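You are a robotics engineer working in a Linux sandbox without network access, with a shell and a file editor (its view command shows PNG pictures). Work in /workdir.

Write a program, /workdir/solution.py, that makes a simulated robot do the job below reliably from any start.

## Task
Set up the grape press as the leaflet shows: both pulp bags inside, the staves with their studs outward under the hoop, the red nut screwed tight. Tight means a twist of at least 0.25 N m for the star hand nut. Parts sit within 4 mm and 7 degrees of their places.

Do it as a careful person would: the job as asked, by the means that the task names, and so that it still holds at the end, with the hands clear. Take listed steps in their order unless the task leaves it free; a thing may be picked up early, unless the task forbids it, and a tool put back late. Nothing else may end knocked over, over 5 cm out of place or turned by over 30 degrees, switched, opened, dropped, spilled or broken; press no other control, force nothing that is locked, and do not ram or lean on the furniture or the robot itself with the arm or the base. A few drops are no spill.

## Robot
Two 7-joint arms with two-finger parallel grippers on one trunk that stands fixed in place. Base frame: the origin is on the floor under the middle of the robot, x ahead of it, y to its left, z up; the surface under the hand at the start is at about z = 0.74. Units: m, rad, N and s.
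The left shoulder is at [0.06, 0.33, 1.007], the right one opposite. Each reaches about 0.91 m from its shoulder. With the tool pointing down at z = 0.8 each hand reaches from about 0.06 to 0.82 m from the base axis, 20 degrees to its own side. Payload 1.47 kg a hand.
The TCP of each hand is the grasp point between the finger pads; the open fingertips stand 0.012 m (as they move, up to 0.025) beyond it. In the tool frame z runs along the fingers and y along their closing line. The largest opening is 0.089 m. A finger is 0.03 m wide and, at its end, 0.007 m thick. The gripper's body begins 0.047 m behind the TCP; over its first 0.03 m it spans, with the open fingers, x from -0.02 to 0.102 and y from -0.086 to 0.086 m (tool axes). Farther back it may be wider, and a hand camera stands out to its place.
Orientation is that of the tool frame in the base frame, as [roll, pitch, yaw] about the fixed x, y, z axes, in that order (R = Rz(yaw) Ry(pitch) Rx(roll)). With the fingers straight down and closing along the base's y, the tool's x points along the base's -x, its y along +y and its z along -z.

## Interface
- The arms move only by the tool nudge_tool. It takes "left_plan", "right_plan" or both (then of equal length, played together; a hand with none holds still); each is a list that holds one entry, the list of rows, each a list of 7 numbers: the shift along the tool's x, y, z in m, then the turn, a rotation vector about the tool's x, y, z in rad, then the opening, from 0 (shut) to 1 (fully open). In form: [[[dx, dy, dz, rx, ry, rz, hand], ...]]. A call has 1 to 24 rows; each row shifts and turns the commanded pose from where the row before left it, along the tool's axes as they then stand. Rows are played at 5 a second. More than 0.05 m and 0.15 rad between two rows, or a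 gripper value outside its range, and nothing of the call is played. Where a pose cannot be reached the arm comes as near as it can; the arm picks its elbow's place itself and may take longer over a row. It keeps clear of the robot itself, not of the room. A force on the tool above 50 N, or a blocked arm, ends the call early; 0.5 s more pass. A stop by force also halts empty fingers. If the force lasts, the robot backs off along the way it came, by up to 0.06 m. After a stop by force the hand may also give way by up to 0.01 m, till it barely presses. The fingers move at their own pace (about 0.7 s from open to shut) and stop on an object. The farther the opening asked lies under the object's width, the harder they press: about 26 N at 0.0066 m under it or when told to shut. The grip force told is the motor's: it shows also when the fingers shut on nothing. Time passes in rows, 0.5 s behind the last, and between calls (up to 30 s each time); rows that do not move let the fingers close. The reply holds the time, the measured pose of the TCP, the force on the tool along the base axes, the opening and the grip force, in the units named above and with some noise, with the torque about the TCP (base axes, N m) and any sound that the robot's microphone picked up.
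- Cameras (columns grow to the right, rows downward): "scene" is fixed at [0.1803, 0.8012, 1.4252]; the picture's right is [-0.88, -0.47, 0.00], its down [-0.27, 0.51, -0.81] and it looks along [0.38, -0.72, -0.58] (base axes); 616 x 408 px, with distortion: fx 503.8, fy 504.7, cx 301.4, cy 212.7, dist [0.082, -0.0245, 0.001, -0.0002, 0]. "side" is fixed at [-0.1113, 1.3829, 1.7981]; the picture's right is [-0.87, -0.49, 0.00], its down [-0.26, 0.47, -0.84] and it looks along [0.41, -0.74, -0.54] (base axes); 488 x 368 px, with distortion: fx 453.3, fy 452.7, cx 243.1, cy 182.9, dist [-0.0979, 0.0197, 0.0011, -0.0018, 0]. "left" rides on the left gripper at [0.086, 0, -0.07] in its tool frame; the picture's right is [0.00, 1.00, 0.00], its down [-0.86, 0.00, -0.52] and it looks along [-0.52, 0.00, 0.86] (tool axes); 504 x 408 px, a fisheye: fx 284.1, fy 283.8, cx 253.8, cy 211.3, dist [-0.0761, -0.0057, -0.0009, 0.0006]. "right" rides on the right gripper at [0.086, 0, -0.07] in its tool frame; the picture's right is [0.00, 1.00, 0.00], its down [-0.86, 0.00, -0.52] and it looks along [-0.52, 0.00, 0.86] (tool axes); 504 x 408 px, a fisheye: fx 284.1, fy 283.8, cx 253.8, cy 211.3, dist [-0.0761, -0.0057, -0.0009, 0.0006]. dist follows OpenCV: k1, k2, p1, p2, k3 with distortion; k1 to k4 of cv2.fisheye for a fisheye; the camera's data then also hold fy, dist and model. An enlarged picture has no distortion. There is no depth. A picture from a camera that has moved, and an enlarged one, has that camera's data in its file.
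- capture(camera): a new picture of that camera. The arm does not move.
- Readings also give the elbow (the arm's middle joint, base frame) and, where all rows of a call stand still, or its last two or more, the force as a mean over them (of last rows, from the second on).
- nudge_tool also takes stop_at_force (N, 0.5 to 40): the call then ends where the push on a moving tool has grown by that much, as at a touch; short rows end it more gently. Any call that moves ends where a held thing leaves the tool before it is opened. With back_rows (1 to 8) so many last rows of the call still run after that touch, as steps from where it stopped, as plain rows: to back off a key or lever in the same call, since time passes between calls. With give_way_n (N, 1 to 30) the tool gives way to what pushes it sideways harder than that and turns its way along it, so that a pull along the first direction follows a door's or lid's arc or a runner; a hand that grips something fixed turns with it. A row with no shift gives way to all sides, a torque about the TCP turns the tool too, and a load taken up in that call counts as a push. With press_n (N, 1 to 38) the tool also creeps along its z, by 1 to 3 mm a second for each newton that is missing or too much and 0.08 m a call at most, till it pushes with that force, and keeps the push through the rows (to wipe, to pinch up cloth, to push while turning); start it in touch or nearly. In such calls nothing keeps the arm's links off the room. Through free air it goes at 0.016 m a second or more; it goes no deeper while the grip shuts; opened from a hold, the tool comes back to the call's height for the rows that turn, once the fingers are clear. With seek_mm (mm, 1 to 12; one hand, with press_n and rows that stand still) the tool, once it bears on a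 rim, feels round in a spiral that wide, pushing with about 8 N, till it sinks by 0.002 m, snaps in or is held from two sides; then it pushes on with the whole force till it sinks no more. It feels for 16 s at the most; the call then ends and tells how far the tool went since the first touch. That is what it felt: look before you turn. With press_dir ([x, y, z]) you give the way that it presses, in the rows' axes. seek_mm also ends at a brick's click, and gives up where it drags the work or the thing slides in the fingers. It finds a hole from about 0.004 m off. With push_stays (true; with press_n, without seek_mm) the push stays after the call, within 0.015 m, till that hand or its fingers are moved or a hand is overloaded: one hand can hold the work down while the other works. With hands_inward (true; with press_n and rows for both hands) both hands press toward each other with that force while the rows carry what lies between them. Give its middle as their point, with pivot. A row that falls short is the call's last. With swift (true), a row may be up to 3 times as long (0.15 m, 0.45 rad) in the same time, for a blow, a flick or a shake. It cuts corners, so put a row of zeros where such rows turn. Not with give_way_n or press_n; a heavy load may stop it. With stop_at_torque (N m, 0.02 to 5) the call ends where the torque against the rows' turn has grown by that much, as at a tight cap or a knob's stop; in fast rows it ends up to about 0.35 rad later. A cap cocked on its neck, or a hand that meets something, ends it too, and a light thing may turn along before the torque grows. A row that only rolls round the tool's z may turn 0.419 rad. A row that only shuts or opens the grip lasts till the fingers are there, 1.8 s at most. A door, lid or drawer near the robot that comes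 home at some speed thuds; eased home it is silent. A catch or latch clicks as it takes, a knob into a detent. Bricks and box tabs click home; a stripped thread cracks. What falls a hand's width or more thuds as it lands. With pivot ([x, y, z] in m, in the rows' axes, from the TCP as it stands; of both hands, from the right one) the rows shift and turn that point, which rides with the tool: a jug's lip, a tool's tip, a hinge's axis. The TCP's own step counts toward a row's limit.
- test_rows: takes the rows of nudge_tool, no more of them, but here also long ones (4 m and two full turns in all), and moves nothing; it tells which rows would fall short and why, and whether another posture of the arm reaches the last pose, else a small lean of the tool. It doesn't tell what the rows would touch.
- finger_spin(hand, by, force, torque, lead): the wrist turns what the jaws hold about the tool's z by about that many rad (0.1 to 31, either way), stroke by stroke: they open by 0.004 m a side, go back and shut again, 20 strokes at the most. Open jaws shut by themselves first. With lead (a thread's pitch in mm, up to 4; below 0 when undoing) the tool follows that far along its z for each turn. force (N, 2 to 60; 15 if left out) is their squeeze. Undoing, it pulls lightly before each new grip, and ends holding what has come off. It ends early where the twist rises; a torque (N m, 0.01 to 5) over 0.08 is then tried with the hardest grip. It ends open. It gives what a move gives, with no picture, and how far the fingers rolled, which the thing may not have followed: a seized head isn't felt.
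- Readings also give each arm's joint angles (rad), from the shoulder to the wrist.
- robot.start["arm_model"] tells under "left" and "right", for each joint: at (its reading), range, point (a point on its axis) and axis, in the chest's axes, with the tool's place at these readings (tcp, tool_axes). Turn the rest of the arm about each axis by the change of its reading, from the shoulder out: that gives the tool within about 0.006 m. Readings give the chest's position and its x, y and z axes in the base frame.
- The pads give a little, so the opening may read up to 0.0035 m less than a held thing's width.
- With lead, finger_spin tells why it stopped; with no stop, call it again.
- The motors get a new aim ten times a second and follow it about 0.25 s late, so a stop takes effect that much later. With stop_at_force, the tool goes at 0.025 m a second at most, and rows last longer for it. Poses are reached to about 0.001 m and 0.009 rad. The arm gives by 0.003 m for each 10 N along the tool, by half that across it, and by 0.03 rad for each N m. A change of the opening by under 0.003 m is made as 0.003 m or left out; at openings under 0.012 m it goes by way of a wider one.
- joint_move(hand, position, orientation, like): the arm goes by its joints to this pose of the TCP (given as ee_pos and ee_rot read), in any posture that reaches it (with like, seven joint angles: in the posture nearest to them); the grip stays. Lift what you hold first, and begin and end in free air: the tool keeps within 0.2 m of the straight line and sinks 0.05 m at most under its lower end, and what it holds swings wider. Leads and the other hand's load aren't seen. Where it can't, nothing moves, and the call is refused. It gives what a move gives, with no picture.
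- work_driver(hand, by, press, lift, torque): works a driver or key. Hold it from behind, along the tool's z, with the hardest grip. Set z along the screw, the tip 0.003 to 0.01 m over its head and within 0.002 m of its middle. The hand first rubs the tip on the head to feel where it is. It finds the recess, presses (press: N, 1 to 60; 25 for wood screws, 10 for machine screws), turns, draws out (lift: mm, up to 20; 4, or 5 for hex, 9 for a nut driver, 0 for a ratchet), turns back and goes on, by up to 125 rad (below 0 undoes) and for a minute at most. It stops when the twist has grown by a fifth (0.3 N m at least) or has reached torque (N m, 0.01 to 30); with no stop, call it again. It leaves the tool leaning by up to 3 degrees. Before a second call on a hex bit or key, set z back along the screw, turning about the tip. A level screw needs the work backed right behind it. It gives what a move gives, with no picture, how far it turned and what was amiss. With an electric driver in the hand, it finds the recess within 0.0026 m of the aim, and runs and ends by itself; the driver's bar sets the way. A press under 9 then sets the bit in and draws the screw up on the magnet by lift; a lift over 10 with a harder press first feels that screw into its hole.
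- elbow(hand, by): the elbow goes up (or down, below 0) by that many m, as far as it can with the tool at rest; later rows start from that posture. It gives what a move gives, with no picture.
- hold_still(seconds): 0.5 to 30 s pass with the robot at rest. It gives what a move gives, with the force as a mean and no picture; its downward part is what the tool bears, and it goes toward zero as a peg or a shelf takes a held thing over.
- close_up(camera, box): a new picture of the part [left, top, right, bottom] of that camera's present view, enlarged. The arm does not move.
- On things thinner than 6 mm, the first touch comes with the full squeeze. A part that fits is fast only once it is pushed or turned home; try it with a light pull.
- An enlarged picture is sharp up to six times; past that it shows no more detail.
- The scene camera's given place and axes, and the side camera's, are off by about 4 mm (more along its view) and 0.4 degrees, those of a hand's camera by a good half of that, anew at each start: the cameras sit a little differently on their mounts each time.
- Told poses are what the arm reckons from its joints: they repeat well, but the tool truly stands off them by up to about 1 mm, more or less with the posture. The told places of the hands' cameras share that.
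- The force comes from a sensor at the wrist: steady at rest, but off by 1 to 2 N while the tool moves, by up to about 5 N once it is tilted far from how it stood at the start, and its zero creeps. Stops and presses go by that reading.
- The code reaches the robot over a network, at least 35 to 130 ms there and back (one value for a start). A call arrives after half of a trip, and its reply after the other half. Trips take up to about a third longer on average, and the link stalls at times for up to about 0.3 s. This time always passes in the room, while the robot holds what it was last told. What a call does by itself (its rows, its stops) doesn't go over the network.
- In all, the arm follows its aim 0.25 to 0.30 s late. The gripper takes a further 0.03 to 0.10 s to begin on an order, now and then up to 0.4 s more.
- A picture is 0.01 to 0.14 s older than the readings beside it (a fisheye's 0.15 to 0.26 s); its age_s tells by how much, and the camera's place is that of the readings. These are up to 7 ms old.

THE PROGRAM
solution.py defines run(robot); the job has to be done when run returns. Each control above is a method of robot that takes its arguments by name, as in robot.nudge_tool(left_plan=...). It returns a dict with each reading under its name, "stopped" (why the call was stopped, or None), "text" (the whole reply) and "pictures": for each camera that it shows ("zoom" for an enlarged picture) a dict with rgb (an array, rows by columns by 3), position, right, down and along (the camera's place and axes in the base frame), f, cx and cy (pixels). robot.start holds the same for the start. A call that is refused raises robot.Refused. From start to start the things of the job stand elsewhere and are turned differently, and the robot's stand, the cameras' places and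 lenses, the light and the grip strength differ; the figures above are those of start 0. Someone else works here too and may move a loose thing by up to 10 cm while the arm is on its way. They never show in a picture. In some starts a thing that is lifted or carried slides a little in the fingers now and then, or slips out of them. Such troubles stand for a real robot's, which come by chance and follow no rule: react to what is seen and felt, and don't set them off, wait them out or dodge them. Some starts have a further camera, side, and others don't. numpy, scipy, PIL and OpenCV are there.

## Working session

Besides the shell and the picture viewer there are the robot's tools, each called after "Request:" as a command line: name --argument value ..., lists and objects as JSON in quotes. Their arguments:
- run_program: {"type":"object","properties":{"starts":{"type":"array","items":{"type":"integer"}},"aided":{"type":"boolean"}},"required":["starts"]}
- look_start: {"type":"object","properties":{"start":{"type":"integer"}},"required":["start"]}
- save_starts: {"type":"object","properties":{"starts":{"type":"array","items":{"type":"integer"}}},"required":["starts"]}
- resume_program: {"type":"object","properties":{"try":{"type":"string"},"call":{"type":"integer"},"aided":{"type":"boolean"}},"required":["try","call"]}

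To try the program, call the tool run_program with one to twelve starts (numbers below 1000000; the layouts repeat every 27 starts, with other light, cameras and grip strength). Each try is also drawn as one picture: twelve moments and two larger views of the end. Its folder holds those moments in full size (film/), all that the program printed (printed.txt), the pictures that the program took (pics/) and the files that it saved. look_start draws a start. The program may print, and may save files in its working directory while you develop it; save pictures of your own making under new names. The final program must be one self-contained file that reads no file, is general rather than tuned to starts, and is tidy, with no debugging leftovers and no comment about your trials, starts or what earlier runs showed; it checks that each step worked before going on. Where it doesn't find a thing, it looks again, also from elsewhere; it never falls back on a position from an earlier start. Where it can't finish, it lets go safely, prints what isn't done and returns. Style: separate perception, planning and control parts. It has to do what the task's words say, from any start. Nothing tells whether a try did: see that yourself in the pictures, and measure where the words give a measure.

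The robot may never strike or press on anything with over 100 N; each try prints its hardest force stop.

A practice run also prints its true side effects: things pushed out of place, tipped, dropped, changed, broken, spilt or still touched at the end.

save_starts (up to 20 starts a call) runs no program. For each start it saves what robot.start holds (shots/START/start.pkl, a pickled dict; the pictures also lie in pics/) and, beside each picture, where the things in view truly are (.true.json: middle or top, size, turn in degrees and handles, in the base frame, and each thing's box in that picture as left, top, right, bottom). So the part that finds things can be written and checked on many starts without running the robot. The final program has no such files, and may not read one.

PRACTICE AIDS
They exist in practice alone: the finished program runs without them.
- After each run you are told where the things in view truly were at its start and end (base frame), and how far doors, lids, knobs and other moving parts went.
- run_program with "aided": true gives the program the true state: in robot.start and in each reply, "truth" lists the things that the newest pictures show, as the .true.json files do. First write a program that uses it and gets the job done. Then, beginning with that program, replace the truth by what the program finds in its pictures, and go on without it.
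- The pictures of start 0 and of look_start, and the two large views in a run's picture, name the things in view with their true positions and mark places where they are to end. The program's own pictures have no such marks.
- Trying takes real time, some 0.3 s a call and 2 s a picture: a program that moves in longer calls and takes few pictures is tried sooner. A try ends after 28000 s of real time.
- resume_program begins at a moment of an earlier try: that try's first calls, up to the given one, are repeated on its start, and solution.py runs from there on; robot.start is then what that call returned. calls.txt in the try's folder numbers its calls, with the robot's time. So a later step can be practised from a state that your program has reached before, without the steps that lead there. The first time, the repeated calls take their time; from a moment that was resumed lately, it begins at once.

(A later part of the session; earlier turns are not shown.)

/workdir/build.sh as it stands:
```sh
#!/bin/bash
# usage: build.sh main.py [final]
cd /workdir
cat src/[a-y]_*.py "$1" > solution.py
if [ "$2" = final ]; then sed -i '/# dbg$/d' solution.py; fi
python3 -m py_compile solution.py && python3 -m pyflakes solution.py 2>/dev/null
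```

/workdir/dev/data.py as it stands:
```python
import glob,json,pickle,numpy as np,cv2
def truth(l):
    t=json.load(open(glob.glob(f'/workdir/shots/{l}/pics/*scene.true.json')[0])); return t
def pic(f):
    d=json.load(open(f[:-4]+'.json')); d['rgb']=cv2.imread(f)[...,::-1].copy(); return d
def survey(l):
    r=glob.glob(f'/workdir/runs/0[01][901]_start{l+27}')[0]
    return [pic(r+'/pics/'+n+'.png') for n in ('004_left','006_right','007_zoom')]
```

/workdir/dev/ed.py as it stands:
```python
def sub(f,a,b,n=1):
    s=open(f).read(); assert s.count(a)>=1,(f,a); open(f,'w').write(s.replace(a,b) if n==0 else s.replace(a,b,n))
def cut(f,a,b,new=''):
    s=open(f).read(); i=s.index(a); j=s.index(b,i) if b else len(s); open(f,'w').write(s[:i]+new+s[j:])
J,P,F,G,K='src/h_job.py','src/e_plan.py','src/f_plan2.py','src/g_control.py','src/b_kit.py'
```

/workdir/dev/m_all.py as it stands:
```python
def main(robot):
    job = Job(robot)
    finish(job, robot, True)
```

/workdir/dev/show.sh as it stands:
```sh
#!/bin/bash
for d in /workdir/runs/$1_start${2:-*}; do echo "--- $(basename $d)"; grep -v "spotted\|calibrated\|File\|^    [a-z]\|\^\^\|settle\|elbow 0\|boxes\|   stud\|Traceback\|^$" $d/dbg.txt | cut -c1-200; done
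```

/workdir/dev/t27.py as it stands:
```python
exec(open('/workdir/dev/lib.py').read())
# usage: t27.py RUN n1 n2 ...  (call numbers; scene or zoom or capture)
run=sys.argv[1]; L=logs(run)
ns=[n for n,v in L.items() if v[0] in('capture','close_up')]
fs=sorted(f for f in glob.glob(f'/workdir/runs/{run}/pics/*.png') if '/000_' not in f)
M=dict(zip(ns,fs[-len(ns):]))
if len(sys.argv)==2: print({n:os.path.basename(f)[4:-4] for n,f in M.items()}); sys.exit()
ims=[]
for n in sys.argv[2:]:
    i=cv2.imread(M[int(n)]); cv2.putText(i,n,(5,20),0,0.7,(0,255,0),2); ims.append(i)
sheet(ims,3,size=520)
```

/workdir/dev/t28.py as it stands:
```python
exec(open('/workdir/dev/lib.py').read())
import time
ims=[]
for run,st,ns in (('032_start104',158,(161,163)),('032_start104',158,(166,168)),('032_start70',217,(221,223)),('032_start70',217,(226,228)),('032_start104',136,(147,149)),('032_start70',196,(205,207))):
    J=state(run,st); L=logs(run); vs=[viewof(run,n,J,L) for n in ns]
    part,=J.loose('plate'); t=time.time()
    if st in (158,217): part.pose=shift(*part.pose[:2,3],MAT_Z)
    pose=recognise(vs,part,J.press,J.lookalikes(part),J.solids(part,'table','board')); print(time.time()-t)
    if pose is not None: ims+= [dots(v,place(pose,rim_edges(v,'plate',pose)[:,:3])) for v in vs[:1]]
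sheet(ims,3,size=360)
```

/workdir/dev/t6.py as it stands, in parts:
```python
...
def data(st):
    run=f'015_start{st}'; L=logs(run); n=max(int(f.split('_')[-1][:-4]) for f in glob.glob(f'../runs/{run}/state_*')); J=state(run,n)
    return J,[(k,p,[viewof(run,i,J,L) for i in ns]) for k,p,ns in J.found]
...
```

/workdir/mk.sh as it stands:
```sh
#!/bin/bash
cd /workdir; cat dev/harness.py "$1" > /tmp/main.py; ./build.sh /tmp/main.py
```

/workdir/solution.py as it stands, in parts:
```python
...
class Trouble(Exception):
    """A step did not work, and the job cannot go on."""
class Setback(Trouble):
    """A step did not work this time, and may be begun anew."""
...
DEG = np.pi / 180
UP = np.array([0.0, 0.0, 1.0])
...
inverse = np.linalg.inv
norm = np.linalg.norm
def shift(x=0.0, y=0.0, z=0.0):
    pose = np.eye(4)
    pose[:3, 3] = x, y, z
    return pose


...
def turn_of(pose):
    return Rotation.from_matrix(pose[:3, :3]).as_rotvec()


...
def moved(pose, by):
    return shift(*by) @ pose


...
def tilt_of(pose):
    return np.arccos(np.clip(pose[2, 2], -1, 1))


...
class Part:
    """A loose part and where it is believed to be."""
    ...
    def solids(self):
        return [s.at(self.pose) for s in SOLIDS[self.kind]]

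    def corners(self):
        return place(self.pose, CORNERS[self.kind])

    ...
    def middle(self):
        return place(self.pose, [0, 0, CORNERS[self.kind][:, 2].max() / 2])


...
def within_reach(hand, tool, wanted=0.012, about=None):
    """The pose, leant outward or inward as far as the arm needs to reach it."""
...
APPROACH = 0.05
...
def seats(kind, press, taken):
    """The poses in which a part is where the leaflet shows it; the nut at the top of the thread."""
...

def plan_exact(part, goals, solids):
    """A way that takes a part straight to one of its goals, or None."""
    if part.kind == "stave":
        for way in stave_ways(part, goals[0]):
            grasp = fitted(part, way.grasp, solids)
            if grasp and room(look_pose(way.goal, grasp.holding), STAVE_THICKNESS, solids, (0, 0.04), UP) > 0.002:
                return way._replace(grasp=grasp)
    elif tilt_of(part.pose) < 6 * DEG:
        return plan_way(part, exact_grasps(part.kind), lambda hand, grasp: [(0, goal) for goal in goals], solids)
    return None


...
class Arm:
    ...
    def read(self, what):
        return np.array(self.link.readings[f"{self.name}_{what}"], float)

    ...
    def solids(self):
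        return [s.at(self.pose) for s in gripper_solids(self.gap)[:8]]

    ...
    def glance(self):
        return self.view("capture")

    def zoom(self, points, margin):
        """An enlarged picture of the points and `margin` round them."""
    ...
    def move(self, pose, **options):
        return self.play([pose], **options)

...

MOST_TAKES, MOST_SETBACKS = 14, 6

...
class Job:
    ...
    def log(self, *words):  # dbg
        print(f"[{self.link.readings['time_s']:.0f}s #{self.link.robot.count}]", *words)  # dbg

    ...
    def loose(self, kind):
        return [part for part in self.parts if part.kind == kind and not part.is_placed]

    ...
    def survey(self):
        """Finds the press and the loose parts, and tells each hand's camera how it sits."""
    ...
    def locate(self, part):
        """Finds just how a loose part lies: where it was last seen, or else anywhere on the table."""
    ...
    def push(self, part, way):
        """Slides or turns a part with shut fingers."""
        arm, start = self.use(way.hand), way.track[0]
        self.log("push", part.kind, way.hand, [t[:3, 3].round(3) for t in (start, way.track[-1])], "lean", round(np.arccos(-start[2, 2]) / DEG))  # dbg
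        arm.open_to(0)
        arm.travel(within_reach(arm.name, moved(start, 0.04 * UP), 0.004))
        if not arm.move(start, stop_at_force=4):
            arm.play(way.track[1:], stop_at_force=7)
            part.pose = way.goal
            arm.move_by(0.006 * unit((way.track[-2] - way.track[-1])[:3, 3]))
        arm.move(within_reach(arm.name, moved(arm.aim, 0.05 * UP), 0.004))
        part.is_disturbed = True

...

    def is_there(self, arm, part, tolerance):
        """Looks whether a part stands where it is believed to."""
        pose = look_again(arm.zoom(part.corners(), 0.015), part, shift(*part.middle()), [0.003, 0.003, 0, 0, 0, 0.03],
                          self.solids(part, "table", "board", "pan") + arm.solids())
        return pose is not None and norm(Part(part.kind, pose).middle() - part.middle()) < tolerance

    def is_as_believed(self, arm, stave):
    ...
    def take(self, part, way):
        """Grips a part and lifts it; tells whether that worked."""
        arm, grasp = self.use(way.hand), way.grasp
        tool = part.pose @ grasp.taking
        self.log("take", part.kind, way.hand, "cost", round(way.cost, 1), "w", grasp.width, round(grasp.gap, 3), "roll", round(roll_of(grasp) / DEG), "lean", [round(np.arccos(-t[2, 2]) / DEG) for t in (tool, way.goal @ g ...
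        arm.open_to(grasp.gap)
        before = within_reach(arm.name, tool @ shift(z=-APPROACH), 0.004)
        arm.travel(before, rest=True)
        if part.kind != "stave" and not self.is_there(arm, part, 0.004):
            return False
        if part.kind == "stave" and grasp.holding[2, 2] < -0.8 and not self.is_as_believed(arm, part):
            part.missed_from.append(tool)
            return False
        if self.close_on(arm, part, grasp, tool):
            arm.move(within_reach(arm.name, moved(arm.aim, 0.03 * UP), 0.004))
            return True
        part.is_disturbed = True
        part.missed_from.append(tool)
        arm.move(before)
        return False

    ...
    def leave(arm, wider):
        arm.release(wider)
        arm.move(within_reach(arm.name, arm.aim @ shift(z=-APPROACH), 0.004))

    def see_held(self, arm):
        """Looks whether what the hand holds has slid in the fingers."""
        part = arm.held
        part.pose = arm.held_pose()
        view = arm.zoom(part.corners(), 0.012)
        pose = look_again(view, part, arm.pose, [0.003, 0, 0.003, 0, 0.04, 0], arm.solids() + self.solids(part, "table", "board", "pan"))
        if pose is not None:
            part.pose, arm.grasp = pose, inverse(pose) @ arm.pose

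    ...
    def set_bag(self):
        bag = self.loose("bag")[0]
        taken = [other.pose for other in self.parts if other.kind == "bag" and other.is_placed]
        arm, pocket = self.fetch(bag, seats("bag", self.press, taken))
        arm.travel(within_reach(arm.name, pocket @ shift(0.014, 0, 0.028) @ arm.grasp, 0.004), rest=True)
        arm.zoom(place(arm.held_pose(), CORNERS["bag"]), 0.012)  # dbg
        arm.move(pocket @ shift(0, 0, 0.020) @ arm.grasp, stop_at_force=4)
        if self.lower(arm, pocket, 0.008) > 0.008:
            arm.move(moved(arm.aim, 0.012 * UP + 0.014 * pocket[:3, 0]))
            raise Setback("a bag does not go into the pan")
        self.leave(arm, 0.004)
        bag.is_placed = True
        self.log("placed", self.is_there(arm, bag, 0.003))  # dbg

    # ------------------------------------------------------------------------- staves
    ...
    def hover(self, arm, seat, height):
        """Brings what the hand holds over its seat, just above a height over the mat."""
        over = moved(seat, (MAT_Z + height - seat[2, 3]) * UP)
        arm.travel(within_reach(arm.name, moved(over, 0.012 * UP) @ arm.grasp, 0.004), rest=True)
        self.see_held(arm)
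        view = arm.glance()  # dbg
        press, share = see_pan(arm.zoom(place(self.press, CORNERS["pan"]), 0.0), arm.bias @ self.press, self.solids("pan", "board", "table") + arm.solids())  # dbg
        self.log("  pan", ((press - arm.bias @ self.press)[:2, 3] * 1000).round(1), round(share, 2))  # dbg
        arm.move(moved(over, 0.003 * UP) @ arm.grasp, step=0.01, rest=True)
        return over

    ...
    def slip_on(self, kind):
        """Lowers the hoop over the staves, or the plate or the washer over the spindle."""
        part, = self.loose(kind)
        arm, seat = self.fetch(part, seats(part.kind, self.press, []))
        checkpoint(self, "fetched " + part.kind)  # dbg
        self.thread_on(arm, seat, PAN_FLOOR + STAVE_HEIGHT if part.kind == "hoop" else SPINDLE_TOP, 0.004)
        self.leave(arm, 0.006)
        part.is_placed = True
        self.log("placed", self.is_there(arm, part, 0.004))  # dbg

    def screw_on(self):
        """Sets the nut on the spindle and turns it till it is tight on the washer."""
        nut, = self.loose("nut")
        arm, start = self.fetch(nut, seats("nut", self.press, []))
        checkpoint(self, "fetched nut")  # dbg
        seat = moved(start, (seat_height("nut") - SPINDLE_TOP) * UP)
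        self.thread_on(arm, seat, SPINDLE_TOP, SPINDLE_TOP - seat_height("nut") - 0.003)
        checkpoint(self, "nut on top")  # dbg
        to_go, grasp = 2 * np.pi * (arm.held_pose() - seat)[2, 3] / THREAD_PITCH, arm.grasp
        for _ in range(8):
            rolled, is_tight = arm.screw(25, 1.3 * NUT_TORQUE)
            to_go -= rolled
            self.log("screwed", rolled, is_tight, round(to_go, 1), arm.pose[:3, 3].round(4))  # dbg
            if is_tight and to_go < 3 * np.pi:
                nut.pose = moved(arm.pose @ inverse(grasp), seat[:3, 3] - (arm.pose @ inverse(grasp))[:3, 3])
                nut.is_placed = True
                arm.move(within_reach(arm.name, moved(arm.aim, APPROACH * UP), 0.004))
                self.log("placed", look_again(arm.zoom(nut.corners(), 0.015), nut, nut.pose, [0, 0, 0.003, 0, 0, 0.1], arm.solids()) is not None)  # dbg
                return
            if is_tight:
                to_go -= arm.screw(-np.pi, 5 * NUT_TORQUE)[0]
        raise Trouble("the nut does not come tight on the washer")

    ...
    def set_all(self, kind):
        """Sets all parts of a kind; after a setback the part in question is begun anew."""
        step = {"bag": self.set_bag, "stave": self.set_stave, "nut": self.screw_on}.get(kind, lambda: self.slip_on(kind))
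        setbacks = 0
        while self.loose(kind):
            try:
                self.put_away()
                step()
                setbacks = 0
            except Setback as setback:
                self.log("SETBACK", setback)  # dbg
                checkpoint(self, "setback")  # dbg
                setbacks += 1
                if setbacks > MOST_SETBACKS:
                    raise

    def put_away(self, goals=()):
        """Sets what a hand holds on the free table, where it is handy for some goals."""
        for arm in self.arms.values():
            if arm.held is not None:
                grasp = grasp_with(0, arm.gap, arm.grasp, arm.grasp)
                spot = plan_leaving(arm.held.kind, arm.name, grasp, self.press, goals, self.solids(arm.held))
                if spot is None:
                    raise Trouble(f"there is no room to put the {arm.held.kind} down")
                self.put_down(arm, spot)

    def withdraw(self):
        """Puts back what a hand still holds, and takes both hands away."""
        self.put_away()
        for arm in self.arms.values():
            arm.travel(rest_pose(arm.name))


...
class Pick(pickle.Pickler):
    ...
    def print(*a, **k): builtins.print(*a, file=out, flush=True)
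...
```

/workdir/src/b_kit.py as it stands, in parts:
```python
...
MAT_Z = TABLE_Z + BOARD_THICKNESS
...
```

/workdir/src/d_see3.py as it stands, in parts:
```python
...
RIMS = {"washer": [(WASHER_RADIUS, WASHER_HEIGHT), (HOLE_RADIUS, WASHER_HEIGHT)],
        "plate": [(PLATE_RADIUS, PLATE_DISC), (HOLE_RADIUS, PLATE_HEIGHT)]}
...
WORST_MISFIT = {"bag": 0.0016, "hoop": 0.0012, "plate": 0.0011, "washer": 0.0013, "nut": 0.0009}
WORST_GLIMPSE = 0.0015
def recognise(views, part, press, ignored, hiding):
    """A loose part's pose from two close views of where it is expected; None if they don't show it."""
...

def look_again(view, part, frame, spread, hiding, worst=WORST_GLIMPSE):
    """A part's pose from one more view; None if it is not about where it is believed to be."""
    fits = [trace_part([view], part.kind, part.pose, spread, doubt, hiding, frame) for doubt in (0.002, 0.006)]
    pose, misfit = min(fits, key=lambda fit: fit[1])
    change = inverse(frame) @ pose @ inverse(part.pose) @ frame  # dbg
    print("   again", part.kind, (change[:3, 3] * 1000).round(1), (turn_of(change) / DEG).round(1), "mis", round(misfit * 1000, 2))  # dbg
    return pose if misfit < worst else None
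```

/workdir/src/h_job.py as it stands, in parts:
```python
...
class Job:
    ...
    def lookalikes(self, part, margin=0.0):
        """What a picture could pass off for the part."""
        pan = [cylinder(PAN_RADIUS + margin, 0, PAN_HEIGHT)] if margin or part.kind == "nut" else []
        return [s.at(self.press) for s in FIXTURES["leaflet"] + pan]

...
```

```bash
cd /workdir; python3 - <<'E'
exec(open('dev/ed.py').read())
sub(J,'round(np.arccos(-t[2, 2]) / DEG)','round(np.arccos(min(-t[2, 2], 1)) / DEG)')
sub(J,'round(np.arccos(-start[2, 2]) / DEG)','round(np.arccos(min(-start[2, 2], 1)) / DEG)')
sub(J,'''    def is_there(self, arm, part, tolerance):
        """Looks whether a part stands where it is believed to."""
        pose = look_again(arm.zoom(part.corners(), 0.015), part, shift(*part.middle()), [0.003, 0.003, 0, 0, 0, 0.03],
                          self.solids(part, "table", "board", "pan") + arm.solids())
        return pose is not None and norm(Part(part.kind, pose).middle() - part.middle()) < tolerance
''','''    def is_there(self, arm, part, spread=(0.003, 0.003, 0, 0, 0, 0.03)):
        """Looks whether a part stands within 4 mm of where it is believed to."""
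        pose = look_again(arm.zoom(part.corners(), 0.015), part, shift(*part.middle()), spread,
                          self.solids(part, "table", "board", "pan") + arm.solids(), WORST_GLIMPSE)
        return pose is not None and norm(Part(part.kind, pose).middle() - part.middle()) < 0.004
''')
sub(J,'not self.is_there(arm, part, 0.004):','not self.is_there(arm, part):')
sub(J,'''[0.003, 0, 0.003, 0, 0.04, 0], arm.solids() + self.solids(part, "table", "board", "pan"))''','''[0.003, 0, 0.003, 0, 0.04, 0],
                          arm.solids() + self.solids(part, "table", "board", "pan"), WORST_MISFIT[part.kind])''')
sub('src/d_see3.py','hiding, worst=WORST_GLIMPSE)','hiding, worst)')
sub(J,'''    def see_held(self, arm):''','''    def leave_on(self, arm, seat, wider):
        """Lets go of a part in its seat, and looks whether it stays there."""
        part = arm.held
        self.leave(arm, wider)
        part.pose = seat
        if not self.is_there(arm, part):
            raise Setback(f"the {part.kind} is not seen in its place")
        part.is_placed = True

    def see_held(self, arm):''')
sub(J,'''        self.leave(arm, 0.004)
        bag.is_placed = True
        self.log("placed", self.is_there(arm, bag, 0.003))  # dbg
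''','''        self.leave_on(arm, pocket, 0.004)
''')
sub(J,'''        self.leave(arm, 0.006)
        part.is_placed = True
        self.log("placed", self.is_there(arm, part, 0.004))  # dbg
''','''        self.leave_on(arm, seat, 0.006)
''')
cut(J,'        view = arm.glance()  # dbg','        arm.move(moved(over, 0.003')
cut(J,'''                nut.is_placed = True
''','''            if is_tight:
                to_go''','''                arm.move(within_reach(arm.name, moved(arm.aim, APPROACH * UP), 0.004))
                if not self.is_there(arm, nut, [0, 0, 0.003, 0, 0, 0.1]):
                    raise Trouble("the nut is tight, but is not seen down on the washer")
                nut.is_placed = True
                return
''')
sub(J,'''                self.put_away()
                step()
''','''                self.put_away()
                if not (setbacks and self.is_in_place(self.loose(kind)[0])):
                    step()
''')
sub(J,'''    def put_away(self, goals=()):''','''    def is_in_place(self, part):
        """Looks whether a part that was let go, or fell, has come to rest in its seat, and notes that."""
        if part.is_disturbed and part.kind not in ("stave", "nut"):
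            self.locate(part)
            part.is_placed = is_seated(part, self.press)
        return part.is_placed

    def put_away(self, goals=()):''')
sub(F,'''def plan_exact(''','''def is_seated(part, press):
    errors = [inverse(seat) @ part.pose for seat in seats(part.kind, press, [])]
    return any(norm(error[:3, 3]) < 0.0035 and (tilt_of(error) if part.kind in RIMS else norm(turn_of(error))) < 5 * DEG
               for error in errors)


def plan_exact(''')
E
cat > src/z_main.py <<'E'


def run(robot):
    job = Job(robot)
    try:
        job.survey()
        for kind in ORDER:
            job.set_all(kind)
        print("The press is set up.")
    except Exception as trouble:
        left = [kind for kind in ORDER if job.loose(kind) or not job.parts]
        print(f"Stopped: {trouble}. Not in place: {', '.join(left)}.")
    try:
        job.withdraw()
    except (Trouble, robot.Refused) as trouble:
        print(f"The hands are not clear: {trouble}.")
E
python3 - <<'E'
exec(open('/workdir/dev/ed.py').read())
import os; os.chdir('/workdir')
sub(J,'MOST_TAKES, MOST_SETBACKS = 14, 6','ORDER = ("bag", "stave", "hoop", "plate", "washer", "nut")\nMOST_TAKES, MOST_SETBACKS = 14, 6')
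E
./build.sh src/z_main.py final; wc -l solution.py; python3 dev/t28.py | grep recog; cat dev/t6.py | head -30
```

```text
2361 solution.py
   recognise plate [ 0.7206 -0.1068  0.779 ] yaw -15.0 tilt 32.5 mis 0.14
   recognise plate [ 0.721  -0.1069  0.7785] yaw 6.9 tilt 32.4 mis 0.02
   recognise plate [0.7288 0.0344 0.778 ] yaw -95.2 tilt 31.1 mis 0.05
   recognise plate [0.7289 0.0344 0.7775] yaw -92.7 tilt 31.5 mis 0.49
   recognise plate [ 0.7668 -0.1728  0.7518] yaw -134.3 tilt 0.0 mis 0.15
   recognise plate [ 0.7695 -0.0293  0.7515] yaw 179.6 tilt 0.0 mis 0.1
from lib import *
import sys
def data(st):
    run=f'015_start{st}'; L=logs(run); n=max(int(f.split('_')[-1][:-4]) for f in glob.glob(f'../runs/{run}/state_*')); J=state(run,n)
    return J,[(k,p,[viewof(run,i,J,L) for i in ns]) for k,p,ns in J.found]
def over(v,pose,kind,rays=None):
    im=cv2.resize(np.ascontiguousarray((v.rgb[...,::-1]*1.2).clip(0,255).astype(np.uint8)),None,fx=1,fy=1)
    for pc in PIECES[kind]:
        cv2.polylines(im,[cv2.convexHull((v.project(place(pose,pc))*16).astype(np.int32))],True,(0,255,0),1,cv2.LINE_AA,4)
    if rays is not None: dots(v,v.pose[:3,3]+rays,(255,0,255),im)
    return im
if __name__=='__main__':
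  kinds=sys.argv[1].split(','); ims=[]
  for st in (54,55,59,62,67,69,70,77):
    J,D=data(st); ign=[s.at(J.press) for s in FIXTURES['leaflet']+FIXTURES['pan'][:1]]
    T=[t for t in truth(st%27)['things'] if 'bag' in t['name']]
    for k,p,V in D:
        if k not in kinds: continue
        part=Part(k,shift(*p[:2],MAT_Z)); t=time.time()
        S=[(v,sight_part(v,part,ign)) for v in V]
        if any(r is None for _,r in S): print(st,k,'none'); continue
        pose,m=fit_part(S,k); part.pose=pose
        tr=min(T,key=lambda t:norm(t['centre']-part.middle()))
        print(st,k,part.middle().round(4),'yaw',round(bearing(pose[:,0])/DEG,1),'tilt',round(tilt_of(pose)/DEG,1),'low',round(part.corners()[:,2].min(),4),'mis',round(m*1000,2),'t',round(time.time()-t,1),(((part.middle()-tr['centre'])*1000).round(1),tr['yaw'],tr['tilt']) if k=='bag' else '')
        ims+=[over(v,pose,k,r) for v,r in S]
  print(ims[0].shape); sheet(ims,8,size=250 if len(ims)>16 else 400) if len(ims)>16 else sheet(ims,4,size=400)
```

```bash
cd /workdir/dev; cat > t30.py <<'E'
from lib import *
from t6 import data
import time, io, contextlib
for st in (54,55,59,62,67,69,70,77):
    J,D=data(st); out=[]
    J.parts=[p for p in J.parts if p.kind=='stave']
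    T=[t for t in truth(st%27)['things'] if 'bag' in t['name']]
    for k,p,V in D:
        part=Part(k,shift(*p[:2],MAT_Z)); b=io.StringIO()
        with contextlib.redirect_stdout(b): pose=recognise(V,part,J.press,J.lookalikes(part),J.solids(part,'table','board'))
        if pose is None: out.append(f'{k} NONE'); continue
        part.pose=pose; s=f"{k} t{tilt_of(pose)/DEG:.0f} m{b.getvalue().split()[-1]} z{part.corners()[:,2].min():.3f}"
        if k=='bag': s+=f" e{min(norm(t['centre']-part.middle()) for t in T)*1000:.1f}"
        out.append(s)
    print(st,' | '.join(out))
E
time python3 t30.py
```

```text
54 bag t0 m0.22 z0.753 e1.1 | bag t74 m0.31 z0.736 e3.8 | plate t0 m0.17 z0.752 | washer t0 m0.05 z0.754 | nut t32 m0.23 z0.742 | hoop t0 m0.59 z0.761
55 bag t13 m0.26 z0.742 e1.4 | bag t0 m0.26 z0.753 e1.5 | plate t0 m0.06 z0.752 | washer t43 m0.03 z0.740 | nut t0 m0.15 z0.751 | hoop t0 m0.4 z0.760
59 bag t0 m0.25 z0.753 e1.7 | bag t89 m0.61 z0.738 e2.4 | plate t0 m0.14 z0.752 | washer t0 m0.16 z0.752 | nut t0 m0.37 z0.740 | hoop t0 m0.55 z0.761
62 bag t0 m0.86 z0.752 e1.8 | bag t15 m0.34 z0.743 e2.5 | plate t0 m0.35 z0.753 | washer t0 m0.21 z0.752 | nut t32 m0.26 z0.742 | hoop t0 m0.51 z0.760
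67 bag t0 m0.27 z0.752 e1.2 | bag t90 m0.42 z0.738 e2.2 | plate t0 m0.1 z0.752 | washer t0 m0.2 z0.753 | nut t7 m0.38 z0.740 | hoop t0 m0.47 z0.760
69 bag t0 m0.23 z0.754 e1.8 | bag t0 m0.2 z0.753 e1.2 | plate t0 m0.07 z0.752 | washer t35 m0.02 z0.740 | nut t0 m0.46 z0.740 | hoop t0 m0.54 z0.760
70 bag t0 m0.24 z0.752 e0.7 | bag t0 m0.33 z0.754 e1.7 | plate t0 m0.1 z0.753 | washer t0 m0.85 z0.739 | nut t0 m0.2 z0.753 | hoop t0 m0.57 z0.761
77 bag t10 m0.27 z0.743 e1.8 | bag t0 m0.35 z0.754 e2.4 | plate t0 m0.1 z0.753 | washer t42 m0.36 z0.739 | nut t31 m0.21 z0.740 | hoop t0 m0.55 z0.760
real	0m21.601s
user	0m21.394s
sys	0m0.194s
```

```bash
cd /workdir; ./mk.sh dev/m_all.py
```

```text
(no output)
```

Request:
run_program --starts '[121,83,89,93,115,125]'

```text
start 121: the program ran to its end; ended at 165 s after 77 calls; force stops 0; side effects: none; picture: runs/033_start121/film.png
truly, at the start (base frame, m): grape press pan middle [0.645, -0.07, 0.831], turned -90.0 degrees; grape pulp bag middle [0.896, 0.288, 0.76], turned 84.0 degrees; grape pulp bag middle [0.79, 0.066, 0.779], turned -5.0 degrees; press stave middle [0.576, 0.25, 0.799], turned -90.0 degrees; press stave middle [0.576, 0.195, 0.799], turned -90.0 degrees; press stave middle [0.576, 0.14, 0.799], turned -90.0 degrees; press stave middle [0.576, 0.085, 0.799], turned -90.0 degrees; press stave middle [0.631, 0.25, 0.799], turned -90.0 degrees; press stave middle [0.631, 0.195, 0.799], turned -90.0 degrees; press stave middle [0.631, 0.14, 0.799], turned -90.0 degrees; press stave middle [0.631, 0.085, 0.799], turned -90.0 degrees; press stave middle [0.686, 0.25, 0.799], turned -90.0 degrees; press stave middle [0.686, 0.195, 0.799], turned -90.0 degrees; press stave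 middle [0.686, 0.14, 0.799], turned -90.0 degrees; press stave middle [0.686, 0.085, 0.799], turned -90.0 degrees; press hoop middle [0.62, -0.31, 0.778], turned -90.0 degrees
truly, at the end (base frame, m): grape press pan middle [0.645, -0.07, 0.831], turned -90.0 degrees; grape pulp bag middle [0.958, 0.264, 0.76], turned 60.0 degrees; grape pulp bag middle [0.685, -0.069, 0.805], turned -90.0 degrees; press stave middle [0.576, 0.25, 0.799], turned -90.0 degrees; press stave middle [0.576, 0.195, 0.799], turned -90.0 degrees; press stave middle [0.576, 0.14, 0.799], turned -90.0 degrees; press stave middle [0.576, 0.085, 0.799], turned -90.0 degrees; press stave middle [0.631, 0.25, 0.799], turned -90.0 degrees; press stave middle [0.631, 0.195, 0.799], turned -90.0 degrees; press stave middle [0.631, 0.14, 0.799], turned -90.0 degrees; press stave middle [0.631, 0.085, 0.799], turned -90.0 degrees; press stave middle [0.686, 0.25, 0.799], turned -90.0 degrees; press stave middle [0.686, 0.195, 0.799], turned -90.0 degrees; press stave middle [0.686, 0.14, 0.799], turned -90.0 degrees; press stave middle [0.686, 0.085, 0.799], turned -90.0 degrees; press hoop middle [0.62, -0.31, 0.778], turned -90.0 degrees
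== checkpoint trouble call 74 t 150.8
TROUBLE Trouble('the bag lies where no hand can take it')

start 83: the program ran to its end; ended at 910 s after 389 calls; force stops 0; side effects: none; picture: runs/033_start83/film.png
truly, at the start (base frame, m): grape press pan middle [0.645, -0.07, 0.831], turned -90.0 degrees; grape pulp bag middle [0.77, 0.25, 0.779], turned -56.0 degrees; grape pulp bag middle [0.803, -0.012, 0.779], turned -81.0 degrees; press stave middle [0.576, 0.25, 0.799], turned -90.0 degrees; press stave middle [0.576, 0.195, 0.799], turned -90.0 degrees; press stave middle [0.576, 0.14, 0.799], turned -90.0 degrees; press stave middle [0.576, 0.085, 0.799], turned -90.0 degrees; press stave middle [0.631, 0.25, 0.799], turned -90.0 degrees; press stave middle [0.631, 0.195, 0.799], turned -90.0 degrees; press stave middle [0.631, 0.14, 0.799], turned -90.0 degrees; press stave middle [0.631, 0.085, 0.799], turned -90.0 degrees; press stave middle [0.686, 0.25, 0.799], turned -90.0 degrees; press stave middle [0.686, 0.195, 0.799], turned -90.0 degrees; press stave middle [0.686, 0.14, 0.799], turned -90.0 degrees; press stave middle [0.686, 0.085, 0.799], turned -90.0 degrees; press hoop middle [0.62, -0.31, 0.778], turned -90.0 degrees
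truly, at the end (base frame, m): grape press pan middle [0.645, -0.07, 0.831], turned -90.0 degrees; grape pulp bag middle [0.686, -0.071, 0.805], turned -92.0 degrees; grape pulp bag middle [0.627, -0.071, 0.805], turned 92.0 degrees; press stave middle [0.687, -0.015, 0.825], turned 150.0 degrees; press stave middle [0.654, -0.134, 0.825], turned 0.0 degrees; press stave middle [0.71, -0.102, 0.825], turned 60.0 degrees; press stave middle [0.719, -0.071, 0.825], turned 90.0 degrees; press stave middle [0.655, -0.006, 0.825], turned 180.0 degrees; press stave middle [0.711, -0.038, 0.825], turned 120.0 degrees; press stave middle [0.6, -0.038, 0.825], turned -120.0 degrees; press stave middle [0.686, -0.125, 0.825], turned 30.0 degrees; press stave middle [0.623, -0.015, 0.825], turned -150.0 degrees; press stave middle [0.623, -0.126, 0.825], turned -30.0 degrees; press stave middle [0.6, -0.101, 0.825], turned -60.0 degrees; press stave middle [0.591, -0.07, 0.825], turned -90.0 degrees; press hoop middle [0.656, -0.069, 0.862], turned -90.0 degrees
== checkpoint nut call 387 t 905.4
ALL DONE ('bag', 'stave', 'hoop', 'plate', 'washer', 'nut')

start 89: the program ran to its end; ended at 839 s after 423 calls; force stops 0; side effects: none; picture: runs/033_start89/film.png
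truly, at the start (base frame, m): grape press pan middle [0.644, -0.159, 0.831], turned -90.0 degrees; grape pulp bag middle [0.849, 0.157, 0.778], turned 120.0 degrees; grape pulp bag middle [0.764, 0.014, 0.779], turned -95.0 degrees; press stave middle [0.575, 0.161, 0.799], turned -90.0 degrees; press stave middle [0.575, 0.106, 0.799], turned -90.0 degrees; press stave middle [0.575, 0.051, 0.799], turned -90.0 degrees; press stave middle [0.575, -0.004, 0.799], turned -90.0 degrees; press stave middle [0.63, 0.161, 0.799], turned -90.0 degrees; press stave middle [0.63, 0.106, 0.799], turned -90.0 degrees; press stave middle [0.63, 0.051, 0.799], turned -90.0 degrees; press stave middle [0.63, -0.004, 0.799], turned -90.0 degrees; press stave middle [0.685, 0.161, 0.799], turned -90.0 degrees; press stave middle [0.685, 0.106, 0.799], turned -90.0 degrees; press stave middle [0.685, 0.051, 0.799], turned -90.0 degrees; press stave middle [0.685, -0.004, 0.799], turned -90.0 degrees; press hoop middle [0.62, -0.399, 0.778], turned -90.0 degrees
truly, at the end (base frame, m): grape press pan middle [0.644, -0.159, 0.831], turned -90.0 degrees; grape pulp bag middle [0.626, -0.16, 0.805], turned 91.0 degrees; grape pulp bag middle [0.683, -0.16, 0.805], turned -93.0 degrees; press stave middle [0.709, -0.126, 0.825], turned 121.0 degrees; press stave middle [0.686, -0.104, 0.825], turned 151.0 degrees; press stave middle [0.71, -0.19, 0.825], turned 61.0 degrees; press stave middle [0.718, -0.159, 0.825], turned 90.0 degrees; press stave middle [0.653, -0.095, 0.826], turned -180.0 degrees; press stave middle [0.599, -0.127, 0.825], turned -119.0 degrees; press stave middle [0.654, -0.222, 0.825], turned 1.0 degrees; press stave middle [0.686, -0.214, 0.825], turned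 30.0 degrees; press stave middle [0.622, -0.103, 0.825], turned -150.0 degrees; press stave middle [0.599, -0.191, 0.825], turned -59.0 degrees; press stave middle [0.59, -0.16, 0.825], turned -89.0 degrees; press stave middle [0.622, -0.214, 0.825], turned -30.0 degrees; press hoop middle [0.653, -0.159, 0.862], turned -90.0 degrees
== checkpoint trouble call 420 t 813.8
TROUBLE Trouble('the nut lies where no hand can take it')

start 93: the program ran to its end; ended at 984 s after 431 calls; force stops 0; side effects: none; picture: runs/033_start93/film.png
truly, at the start (base frame, m): grape press pan middle [0.645, 0.03, 0.831], turned -90.0 degrees; grape pulp bag middle [0.808, 0.323, 0.779], turned -177.0 degrees; grape pulp bag middle [0.794, 0.066, 0.779], turned 75.0 degrees; press stave middle [0.576, 0.35, 0.799], turned -90.0 degrees; press stave middle [0.576, 0.295, 0.799], turned -90.0 degrees; press stave middle [0.576, 0.24, 0.799], turned -90.0 degrees; press stave middle [0.576, 0.185, 0.799], turned -90.0 degrees; press stave middle [0.631, 0.35, 0.799], turned -90.0 degrees; press stave middle [0.631, 0.295, 0.799], turned -90.0 degrees; press stave middle [0.631, 0.24, 0.799], turned -90.0 degrees; press stave middle [0.631, 0.185, 0.799], turned -90.0 degrees; press stave middle [0.686, 0.35, 0.799], turned -90.0 degrees; press stave middle [0.686, 0.295, 0.799], turned -90.0 degrees; press stave middle [0.686, 0.24, 0.799], turned -90.0 degrees; press stave middle [0.686, 0.185, 0.799], turned -90.0 degrees; press hoop middle [0.62, -0.21, 0.778], turned -90.0 degrees
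truly, at the end (base frame, m): grape press pan middle [0.645, 0.03, 0.831], turned -90.0 degrees; grape pulp bag middle [0.684, 0.031, 0.805], turned -90.0 degrees; grape pulp bag middle [0.626, 0.031, 0.805], turned 90.0 degrees; press stave middle [0.71, 0.062, 0.825], turned 120.0 degrees; press stave middle [0.687, 0.086, 0.825], turned 150.0 degrees; press stave middle [0.687, -0.025, 0.825], turned 30.0 degrees; press stave middle [0.711, -0.002, 0.825], turned 60.0 degrees; press stave middle [0.655, 0.094, 0.825], turned -180.0 degrees; press stave middle [0.719, 0.03, 0.825], turned 90.0 degrees; press stave middle [0.591, 0.03, 0.825], turned -90.0 degrees; press stave middle [0.655, -0.033, 0.825], turned 0.0 degrees; press stave middle [0.6, 0.061, 0.825], turned -120.0 degrees; press stave middle [0.623, 0.085, 0.825], turned -150.0 degrees; press stave middle [0.622, -0.025, 0.825], turned -30.0 degrees; press stave middle [0.599, -0.002, 0.825], turned -60.0 degrees; press hoop middle [0.654, 0.03, 0.862], turned -90.0 degrees
   elbow 0 -33 -16 1.2000000000000455 [ 0.5 -0.1  2.1]
ALL DONE ('bag', 'stave', 'hoop', 'plate', 'washer', 'nut')

start 115: the program ran to its end; ended at 942 s after 390 calls; force stops 0; side effects: none; picture: runs/033_start115/film.png
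truly, at the start (base frame, m): grape press pan middle [0.645, 0.03, 0.831], turned -90.0 degrees; grape pulp bag middle [0.681, 0.421, 0.779], turned -167.0 degrees; grape pulp bag middle [0.75, 0.229, 0.779], turned 96.0 degrees; press stave middle [0.576, 0.35, 0.799], turned -90.0 degrees; press stave middle [0.576, 0.295, 0.799], turned -90.0 degrees; press stave middle [0.576, 0.24, 0.799], turned -90.0 degrees; press stave middle [0.576, 0.185, 0.799], turned -90.0 degrees; press stave middle [0.631, 0.35, 0.799], turned -90.0 degrees; press stave middle [0.631, 0.295, 0.799], turned -90.0 degrees; press stave middle [0.631, 0.24, 0.799], turned -90.0 degrees; press stave middle [0.631, 0.185, 0.799], turned -90.0 degrees; press stave middle [0.686, 0.35, 0.799], turned -90.0 degrees; press stave middle [0.686, 0.295, 0.799], turned -90.0 degrees; press stave middle [0.686, 0.24, 0.799], turned -90.0 degrees; press stave middle [0.686, 0.185, 0.799], turned -90.0 degrees; press hoop middle [0.62, -0.21, 0.778], turned -90.0 degrees
truly, at the end (base frame, m): grape press pan middle [0.645, 0.03, 0.831], turned -90.0 degrees; grape pulp bag middle [0.627, 0.032, 0.805], turned 90.0 degrees; grape pulp bag middle [0.686, 0.031, 0.805], turned -89.0 degrees; press stave middle [0.71, 0.062, 0.825], turned 120.0 degrees; press stave middle [0.686, 0.085, 0.825], turned 150.0 degrees; press stave middle [0.687, -0.025, 0.825], turned 30.0 degrees; press stave middle [0.71, -0.002, 0.825], turned 60.0 degrees; press stave middle [0.654, 0.093, 0.825], turned -179.0 degrees; press stave middle [0.719, 0.03, 0.825], turned 90.0 degrees; press stave middle [0.591, 0.03, 0.825], turned -90.0 degrees; press stave middle [0.655, -0.034, 0.825], turned 0.0 degrees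; press stave middle [0.6, 0.062, 0.825], turned -120.0 degrees; press stave middle [0.623, 0.086, 0.825], turned -150.0 degrees; press stave middle [0.623, -0.025, 0.825], turned -30.0 degrees; press stave middle [0.6, -0.001, 0.825], turned -60.0 degrees; press hoop middle [0.656, 0.031, 0.862], turned -90.0 degrees
== checkpoint nut call 388 t 937.8
ALL DONE ('bag', 'stave', 'hoop', 'plate', 'washer', 'nut')

start 125: the program ran to its end; ended at 888 s after 367 calls; force stops 0; side effects: none; picture: runs/033_start125/film.png
truly, at the start (base frame, m): grape press pan middle [0.645, 0.119, 0.831], turned -90.0 degrees; grape pulp bag middle [0.722, 0.515, 0.779], turned -153.0 degrees; grape pulp bag middle [0.785, 0.341, 0.779], turned 113.0 degrees; press stave middle [0.574, 0.439, 0.799], turned -90.0 degrees; press stave middle [0.574, 0.384, 0.799], turned -90.0 degrees; press stave middle [0.575, 0.329, 0.799], turned -90.0 degrees; press stave middle [0.575, 0.274, 0.799], turned -90.0 degrees; press stave middle [0.629, 0.439, 0.799], turned -90.0 degrees; press stave middle [0.629, 0.384, 0.799], turned -90.0 degrees; press stave middle [0.63, 0.329, 0.799], turned -90.0 degrees; press stave middle [0.63, 0.274, 0.799], turned -90.0 degrees; press stave middle [0.684, 0.44, 0.799], turned -90.0 degrees; press stave middle [0.684, 0.385, 0.799], turned -90.0 degrees; press stave middle [0.685, 0.33, 0.799], turned -90.0 degrees; press stave middle [0.685, 0.275, 0.799], turned -90.0 degrees; press hoop middle [0.622, -0.121, 0.778], turned -90.0 degrees
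truly, at the end (base frame, m): grape press pan middle [0.644, 0.119, 0.831], turned -90.0 degrees; grape pulp bag middle [0.628, 0.12, 0.805], turned 90.0 degrees; grape pulp bag middle [0.683, 0.121, 0.805], turned -90.0 degrees; press stave middle [0.71, 0.152, 0.825], turned 120.0 degrees; press stave middle [0.686, 0.176, 0.825], turned 150.0 degrees; press stave middle [0.687, 0.064, 0.825], turned 30.0 degrees; press stave middle [0.71, 0.088, 0.825], turned 60.0 degrees; press stave middle [0.654, 0.183, 0.825], turned -179.0 degrees; press stave middle [0.719, 0.12, 0.825], turned 90.0 degrees; press stave middle [0.591, 0.119, 0.825], turned -90.0 degrees; press stave middle [0.655, 0.056, 0.825], turned 0.0 degrees; press stave middle [0.599, 0.151, 0.825], turned -120.0 degrees; press stave middle [0.622, 0.174, 0.825], turned -150.0 degrees; press stave middle [0.623, 0.064, 0.825], turned -30.0 degrees; press stave middle [0.6, 0.088, 0.825], turned -62.0 degrees; press hoop middle [0.654, 0.12, 0.862], turned -89.0 degrees
== checkpoint nut call 365 t 883.8
ALL DONE ('bag', 'stave', 'hoop', 'plate', 'washer', 'nut')
```

```bash
cd /workdir; for s in 83 89 93 115 125; do echo "-- $s"; grep -h "SETBACK\|missed\|STOP\|RESYNC\|wiggle\|SPIN\|^real" runs/033_start$s/dbg.txt | cut -c1-130; done; dev/show.sh 033 121 | cut -c1-190
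```

```text
-- 83
   SPIN the twist at the wrist rose to the torque asked for
real 2522 {'nudge_tool': 1590, 'joint_move': 11, 'hold_still': 14, 'capture': 18, 'close_up': 77, 'elbow': 14, 'finger_spin': 764}
-- 89
   STOP stopped in row 1 (right hand): the held thing left the tool; the commanded pose is now the measured one
[139s #76] SETBACK the bag slips out of the fingers
   STOP stopped in row 2 (right hand): the held thing left the tool; the commanded pose is now the measured one
   RESYNC [-1.4  5.5 -2.5] [-0.002  0.007  0.014] [ 0.609  0.833  0.154  0.993 -0.112  1.318 -0.827]
[258s #140] wiggle [-0.7  0.6 -4.9] [-0.3 -0.4 -0.2]
[486s #250] wiggle [ -1.2  -0.2 -13.9] [-0.8  0.2  2.7]
   STOP stopped in row 7 (left hand): the held thing left the tool; the commanded pose is now the measured one
[563s #292] SETBACK the stave slips out of the fingers
   STOP stopped in row 9 (right hand): the held thing left the tool; the commanded pose is now the measured one
[808s #414] SETBACK the nut slips out of the fingers
real 2047 {'nudge_tool': 1763, 'joint_move': 11, 'hold_still': 17, 'capture': 56, 'close_up': 82, 'elbow': 25}
-- 93
   STOP stopped in row 4 (left hand): the held thing left the tool; the commanded pose is now the measured one
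[59s #35] SETBACK the bag slips out of the fingers
   STOP stopped in row 5 (left hand): the held thing left the tool; the commanded pose is now the measured one
[429s #224] SETBACK the stave slips out of the fingers
[500s #251] wiggle [-0.   0.5 -4.2] [ 0.3 -0.6 -0.2]
[532s #269] wiggle [-0.9  1.2 -4.5] [ 0.3 -0.1 -0.3]
   SPIN the twist at the wrist rose to the torque asked for
real 2835 {'nudge_tool': 1773, 'joint_move': 11, 'hold_still': 23, 'capture': 18, 'close_up': 83, 'elbow': 9, 'finger_spin': 845}
-- 115
[418s #204] wiggle [ -1.    0.5 -11.3] [ 0.2 -0.4  2.6]
   missed [-0.4  3.5  2.3] [-0.1 -0.3 -0.2]
   SPIN the twist at the wrist rose to the torque asked for
real 2692 {'nudge_tool': 1671, 'joint_move': 11, 'hold_still': 18, 'capture': 18, 'close_up': 81, 'elbow': 8, 'finger_spin': 846}
-- 125
[348s #172] wiggle [  0.8  -0.7 -13.4] [ 0.7 -0.4  2.4]
   SPIN the twist at the wrist rose to the torque asked for
real 2435 {'nudge_tool': 1581, 'joint_move': 11, 'hold_still': 18, 'capture': 15, 'close_up': 72, 'elbow': 11, 'finger_spin': 696}
--- 033_start121
== checkpoint survey call 24 t 40.5
   recognise bag [0.7902 0.0666 0.7501] yaw 85.2 tilt 0.0 mis 0.37
[49s #30] take bag left cost 1.1 w 0.04 0.061 roll 0 lean [20, 20] to [ 0.684 -0.069  0.778] 0
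   again bag [ 1.2 -1.3  0. ] [-0.  0. -0.] mis 0.97
   grip bag 0.0381 25.5 [ 1.  -0.3  0. ]
[71s #41]   lowered [-0.3 -0.2 -2.5] [ 0.5 -0.2  0. ] [ 0.08  0.05 -0.01]
   again bag [0.9 1.2 0. ] [0.  0.  1.4] mis 0.75
[80s #47]   elsewhere bag 0.02
   recognise bag [0.9229 0.2847 0.759 ] yaw -89.9 tilt 89.6 mis 0.45
[83s #50] push bag left [array([0.843, 0.349, 0.769]), array([0.911, 0.334, 0.769])] lean 48
[119s #57]   elsewhere bag 0.019
   recognise bag [0.9084 0.288  0.7586] yaw 65.3 tilt 89.5 mis 0.55
[122s #60] take bag left cost 19.8 w 0.055 0.078 roll 30 lean [47, 40] to [ 0.492 -0.056  0.759] 90
   again bag [-0.  -0.3  0. ] [ 0.  -0.  -0.4] mis 0.66
   RESYNC [ 3.1  5.5 -2.2] [-0.011  0.003 -0.003] [ 0.307  1.457 -0.55   0.66   0.258  0.332  1.047]
   grip bag 0.0363 24.8 [-1.4  0.3  5.7]
   missed [ 3.8 -2.6  8.8] [ 0.3 -0.1  0.1]
   RESYNC [-3.2  2.1  5.3] [ 0.004 -0.012 -0.002] [ 0.236  1.009 -0.072  0.892 -0.429  0.78   0.339]
   elbow 1 4 4 0.9000000000000057 [0.1 0.2 0.7]
[147s #71]   elsewhere bag 0.028
   recognise bag [0.936  0.279  0.7578] yaw 99.7 tilt 88.0 mis 0.64
<run_path>.Trouble: the bag lies where no hand can take it
== checkpoint trouble call 74 t 150.8
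TROUBLE Trouble('the bag lies where no hand can take it')
real 330 {'nudge_tool': 221, 'joint_move': 12, 'hold_still': 4, 'capture': 32, 'close_up': 20, 'elbow': 6}
```

```bash
cd /workdir; dev/show.sh 033 89 | cut -c1-170 | tail -32
```

```text
   again washer [0.2 0.  0.4] [-0.  -0.3 -0. ] mis 0.75
[735s #375]   lowered [-0.3  0.4 -0.3] [-0.8 -0.3  1.3] [-0.02 -0.05 -0.03]
   again washer [-0.1  0.5 -0. ] [-0.  0.  0.] mis 0.18
== checkpoint washer call 379 t 738.4
   twins [(32, np.float64(0.23), np.float64(-0.5)), (148, np.float64(1.05), np.float64(1.0))]
   recognise nut [ 0.8455 -0.4986  0.7473] yaw 9.4 tilt 31.5 mis 0.23
[746s #384] take nut right cost 8.7 w 0.044 0.066 roll 6 lean [36, 50] to [ 0.481 -0.041  0.743] 10
   again nut [0.3 0.2 0. ] [-0.   0.   0.2] mis 0.31
   grip nut 0.0453 27.5 [-0.6 -0.1 -0.2]
[770s #392] put down [ 0.0009 -0.0001 -0.0006] [-1.   0.1 -0.3]
[776s #396]   elsewhere nut 0.007
   twins [(2, np.float64(0.81), np.float64(-0.3)), (178, np.float64(1.06), np.float64(8.2))]
   recognise nut [ 0.4783 -0.0419  0.7401] yaw 25.4 tilt 0.0 mis 0.81
[780s #399] take nut right cost 0.1 w 0.041 0.062 roll 0 lean [0, 0] to [ 0.655 -0.159  0.91 ] 0
   again nut [0. 0. 0.] [-0. -0. -0.] mis 2.0
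[790s #404]   elsewhere nut 0.066
   twins [(1, np.float64(0.45), np.float64(-0.2)), (180, np.float64(0.68), np.float64(8.1))]
   recognise nut [0.4413 0.012  0.74  ] yaw 27.3 tilt 0.0 mis 0.46
[794s #407] take nut right cost 0.1 w 0.041 0.062 roll 0 lean [0, 0] to [ 0.655 -0.159  0.91 ] 0
   again nut [ 0.8  1.3 -0. ] [-0.   0.   0.2] mis 0.72
   grip nut 0.0407 28.2 [-0.3 -0.5 -0.3]
== checkpoint fetched nut call 412 t 804.3
   STOP stopped in row 9 (right hand): the held thing left the tool; the commanded pose is now the measured one
[808s #414] SETBACK the nut slips out of the fingers
== checkpoint setback call 414 t 807.7
[810s #416]   elsewhere nut 0.059
   twins [(3, np.float64(0.7), np.float64(-6.0)), (178, np.float64(0.37), np.float64(-1.7))]
   recognise nut [ 0.5965 -0.0549  0.7788] yaw 36.4 tilt 178.0 mis 0.37
<run_path>.Trouble: the nut lies where no hand can take it
== checkpoint trouble call 420 t 813.8
TROUBLE Trouble('the nut lies where no hand can take it')
real 2047 {'nudge_tool': 1763, 'joint_move': 11, 'hold_still': 17, 'capture': 56, 'close_up': 82, 'elbow': 25}
```

```bash
cd /workdir; python3 dev/t27.py 033_start89 | tr ',' '\n' | tail -8 | tr '\n' ' '; python3 dev/t27.py 033_start121 | tr ',' '\n' | tail -16 | tr '\n' ' '
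```

```text
 407: 'zoom'  409: 'zoom'  416: 'right'  417: 'zoom'  420: 'zoom'  421: 'left'  422: 'right'  423: 'scene'}  32: 'zoom'  38: 'zoom'  45: 'zoom'  47: 'left'  48: 'zoom'  50: 'zoom'  57: 'left'  58: 'zoom'  60: 'zoom'  62: 'zoom'  71: 'left'  72: 'zoom'  74: 'zoom'  75: 'left'  76: 'right'  77: 'scene'} 
```

```bash
cd /workdir; python3 dev/t27.py 033_start89 417 420 423; cp v/a.png v/b.png; python3 dev/t27.py 033_start121 47 57 71; python3 -c "
import cv2,numpy as np
a=cv2.imread('v/a.png');b=cv2.imread('v/b.png'); cv2.imwrite('v/a.png',np.vstack([b,a]))"
```

```text
(no output)
```

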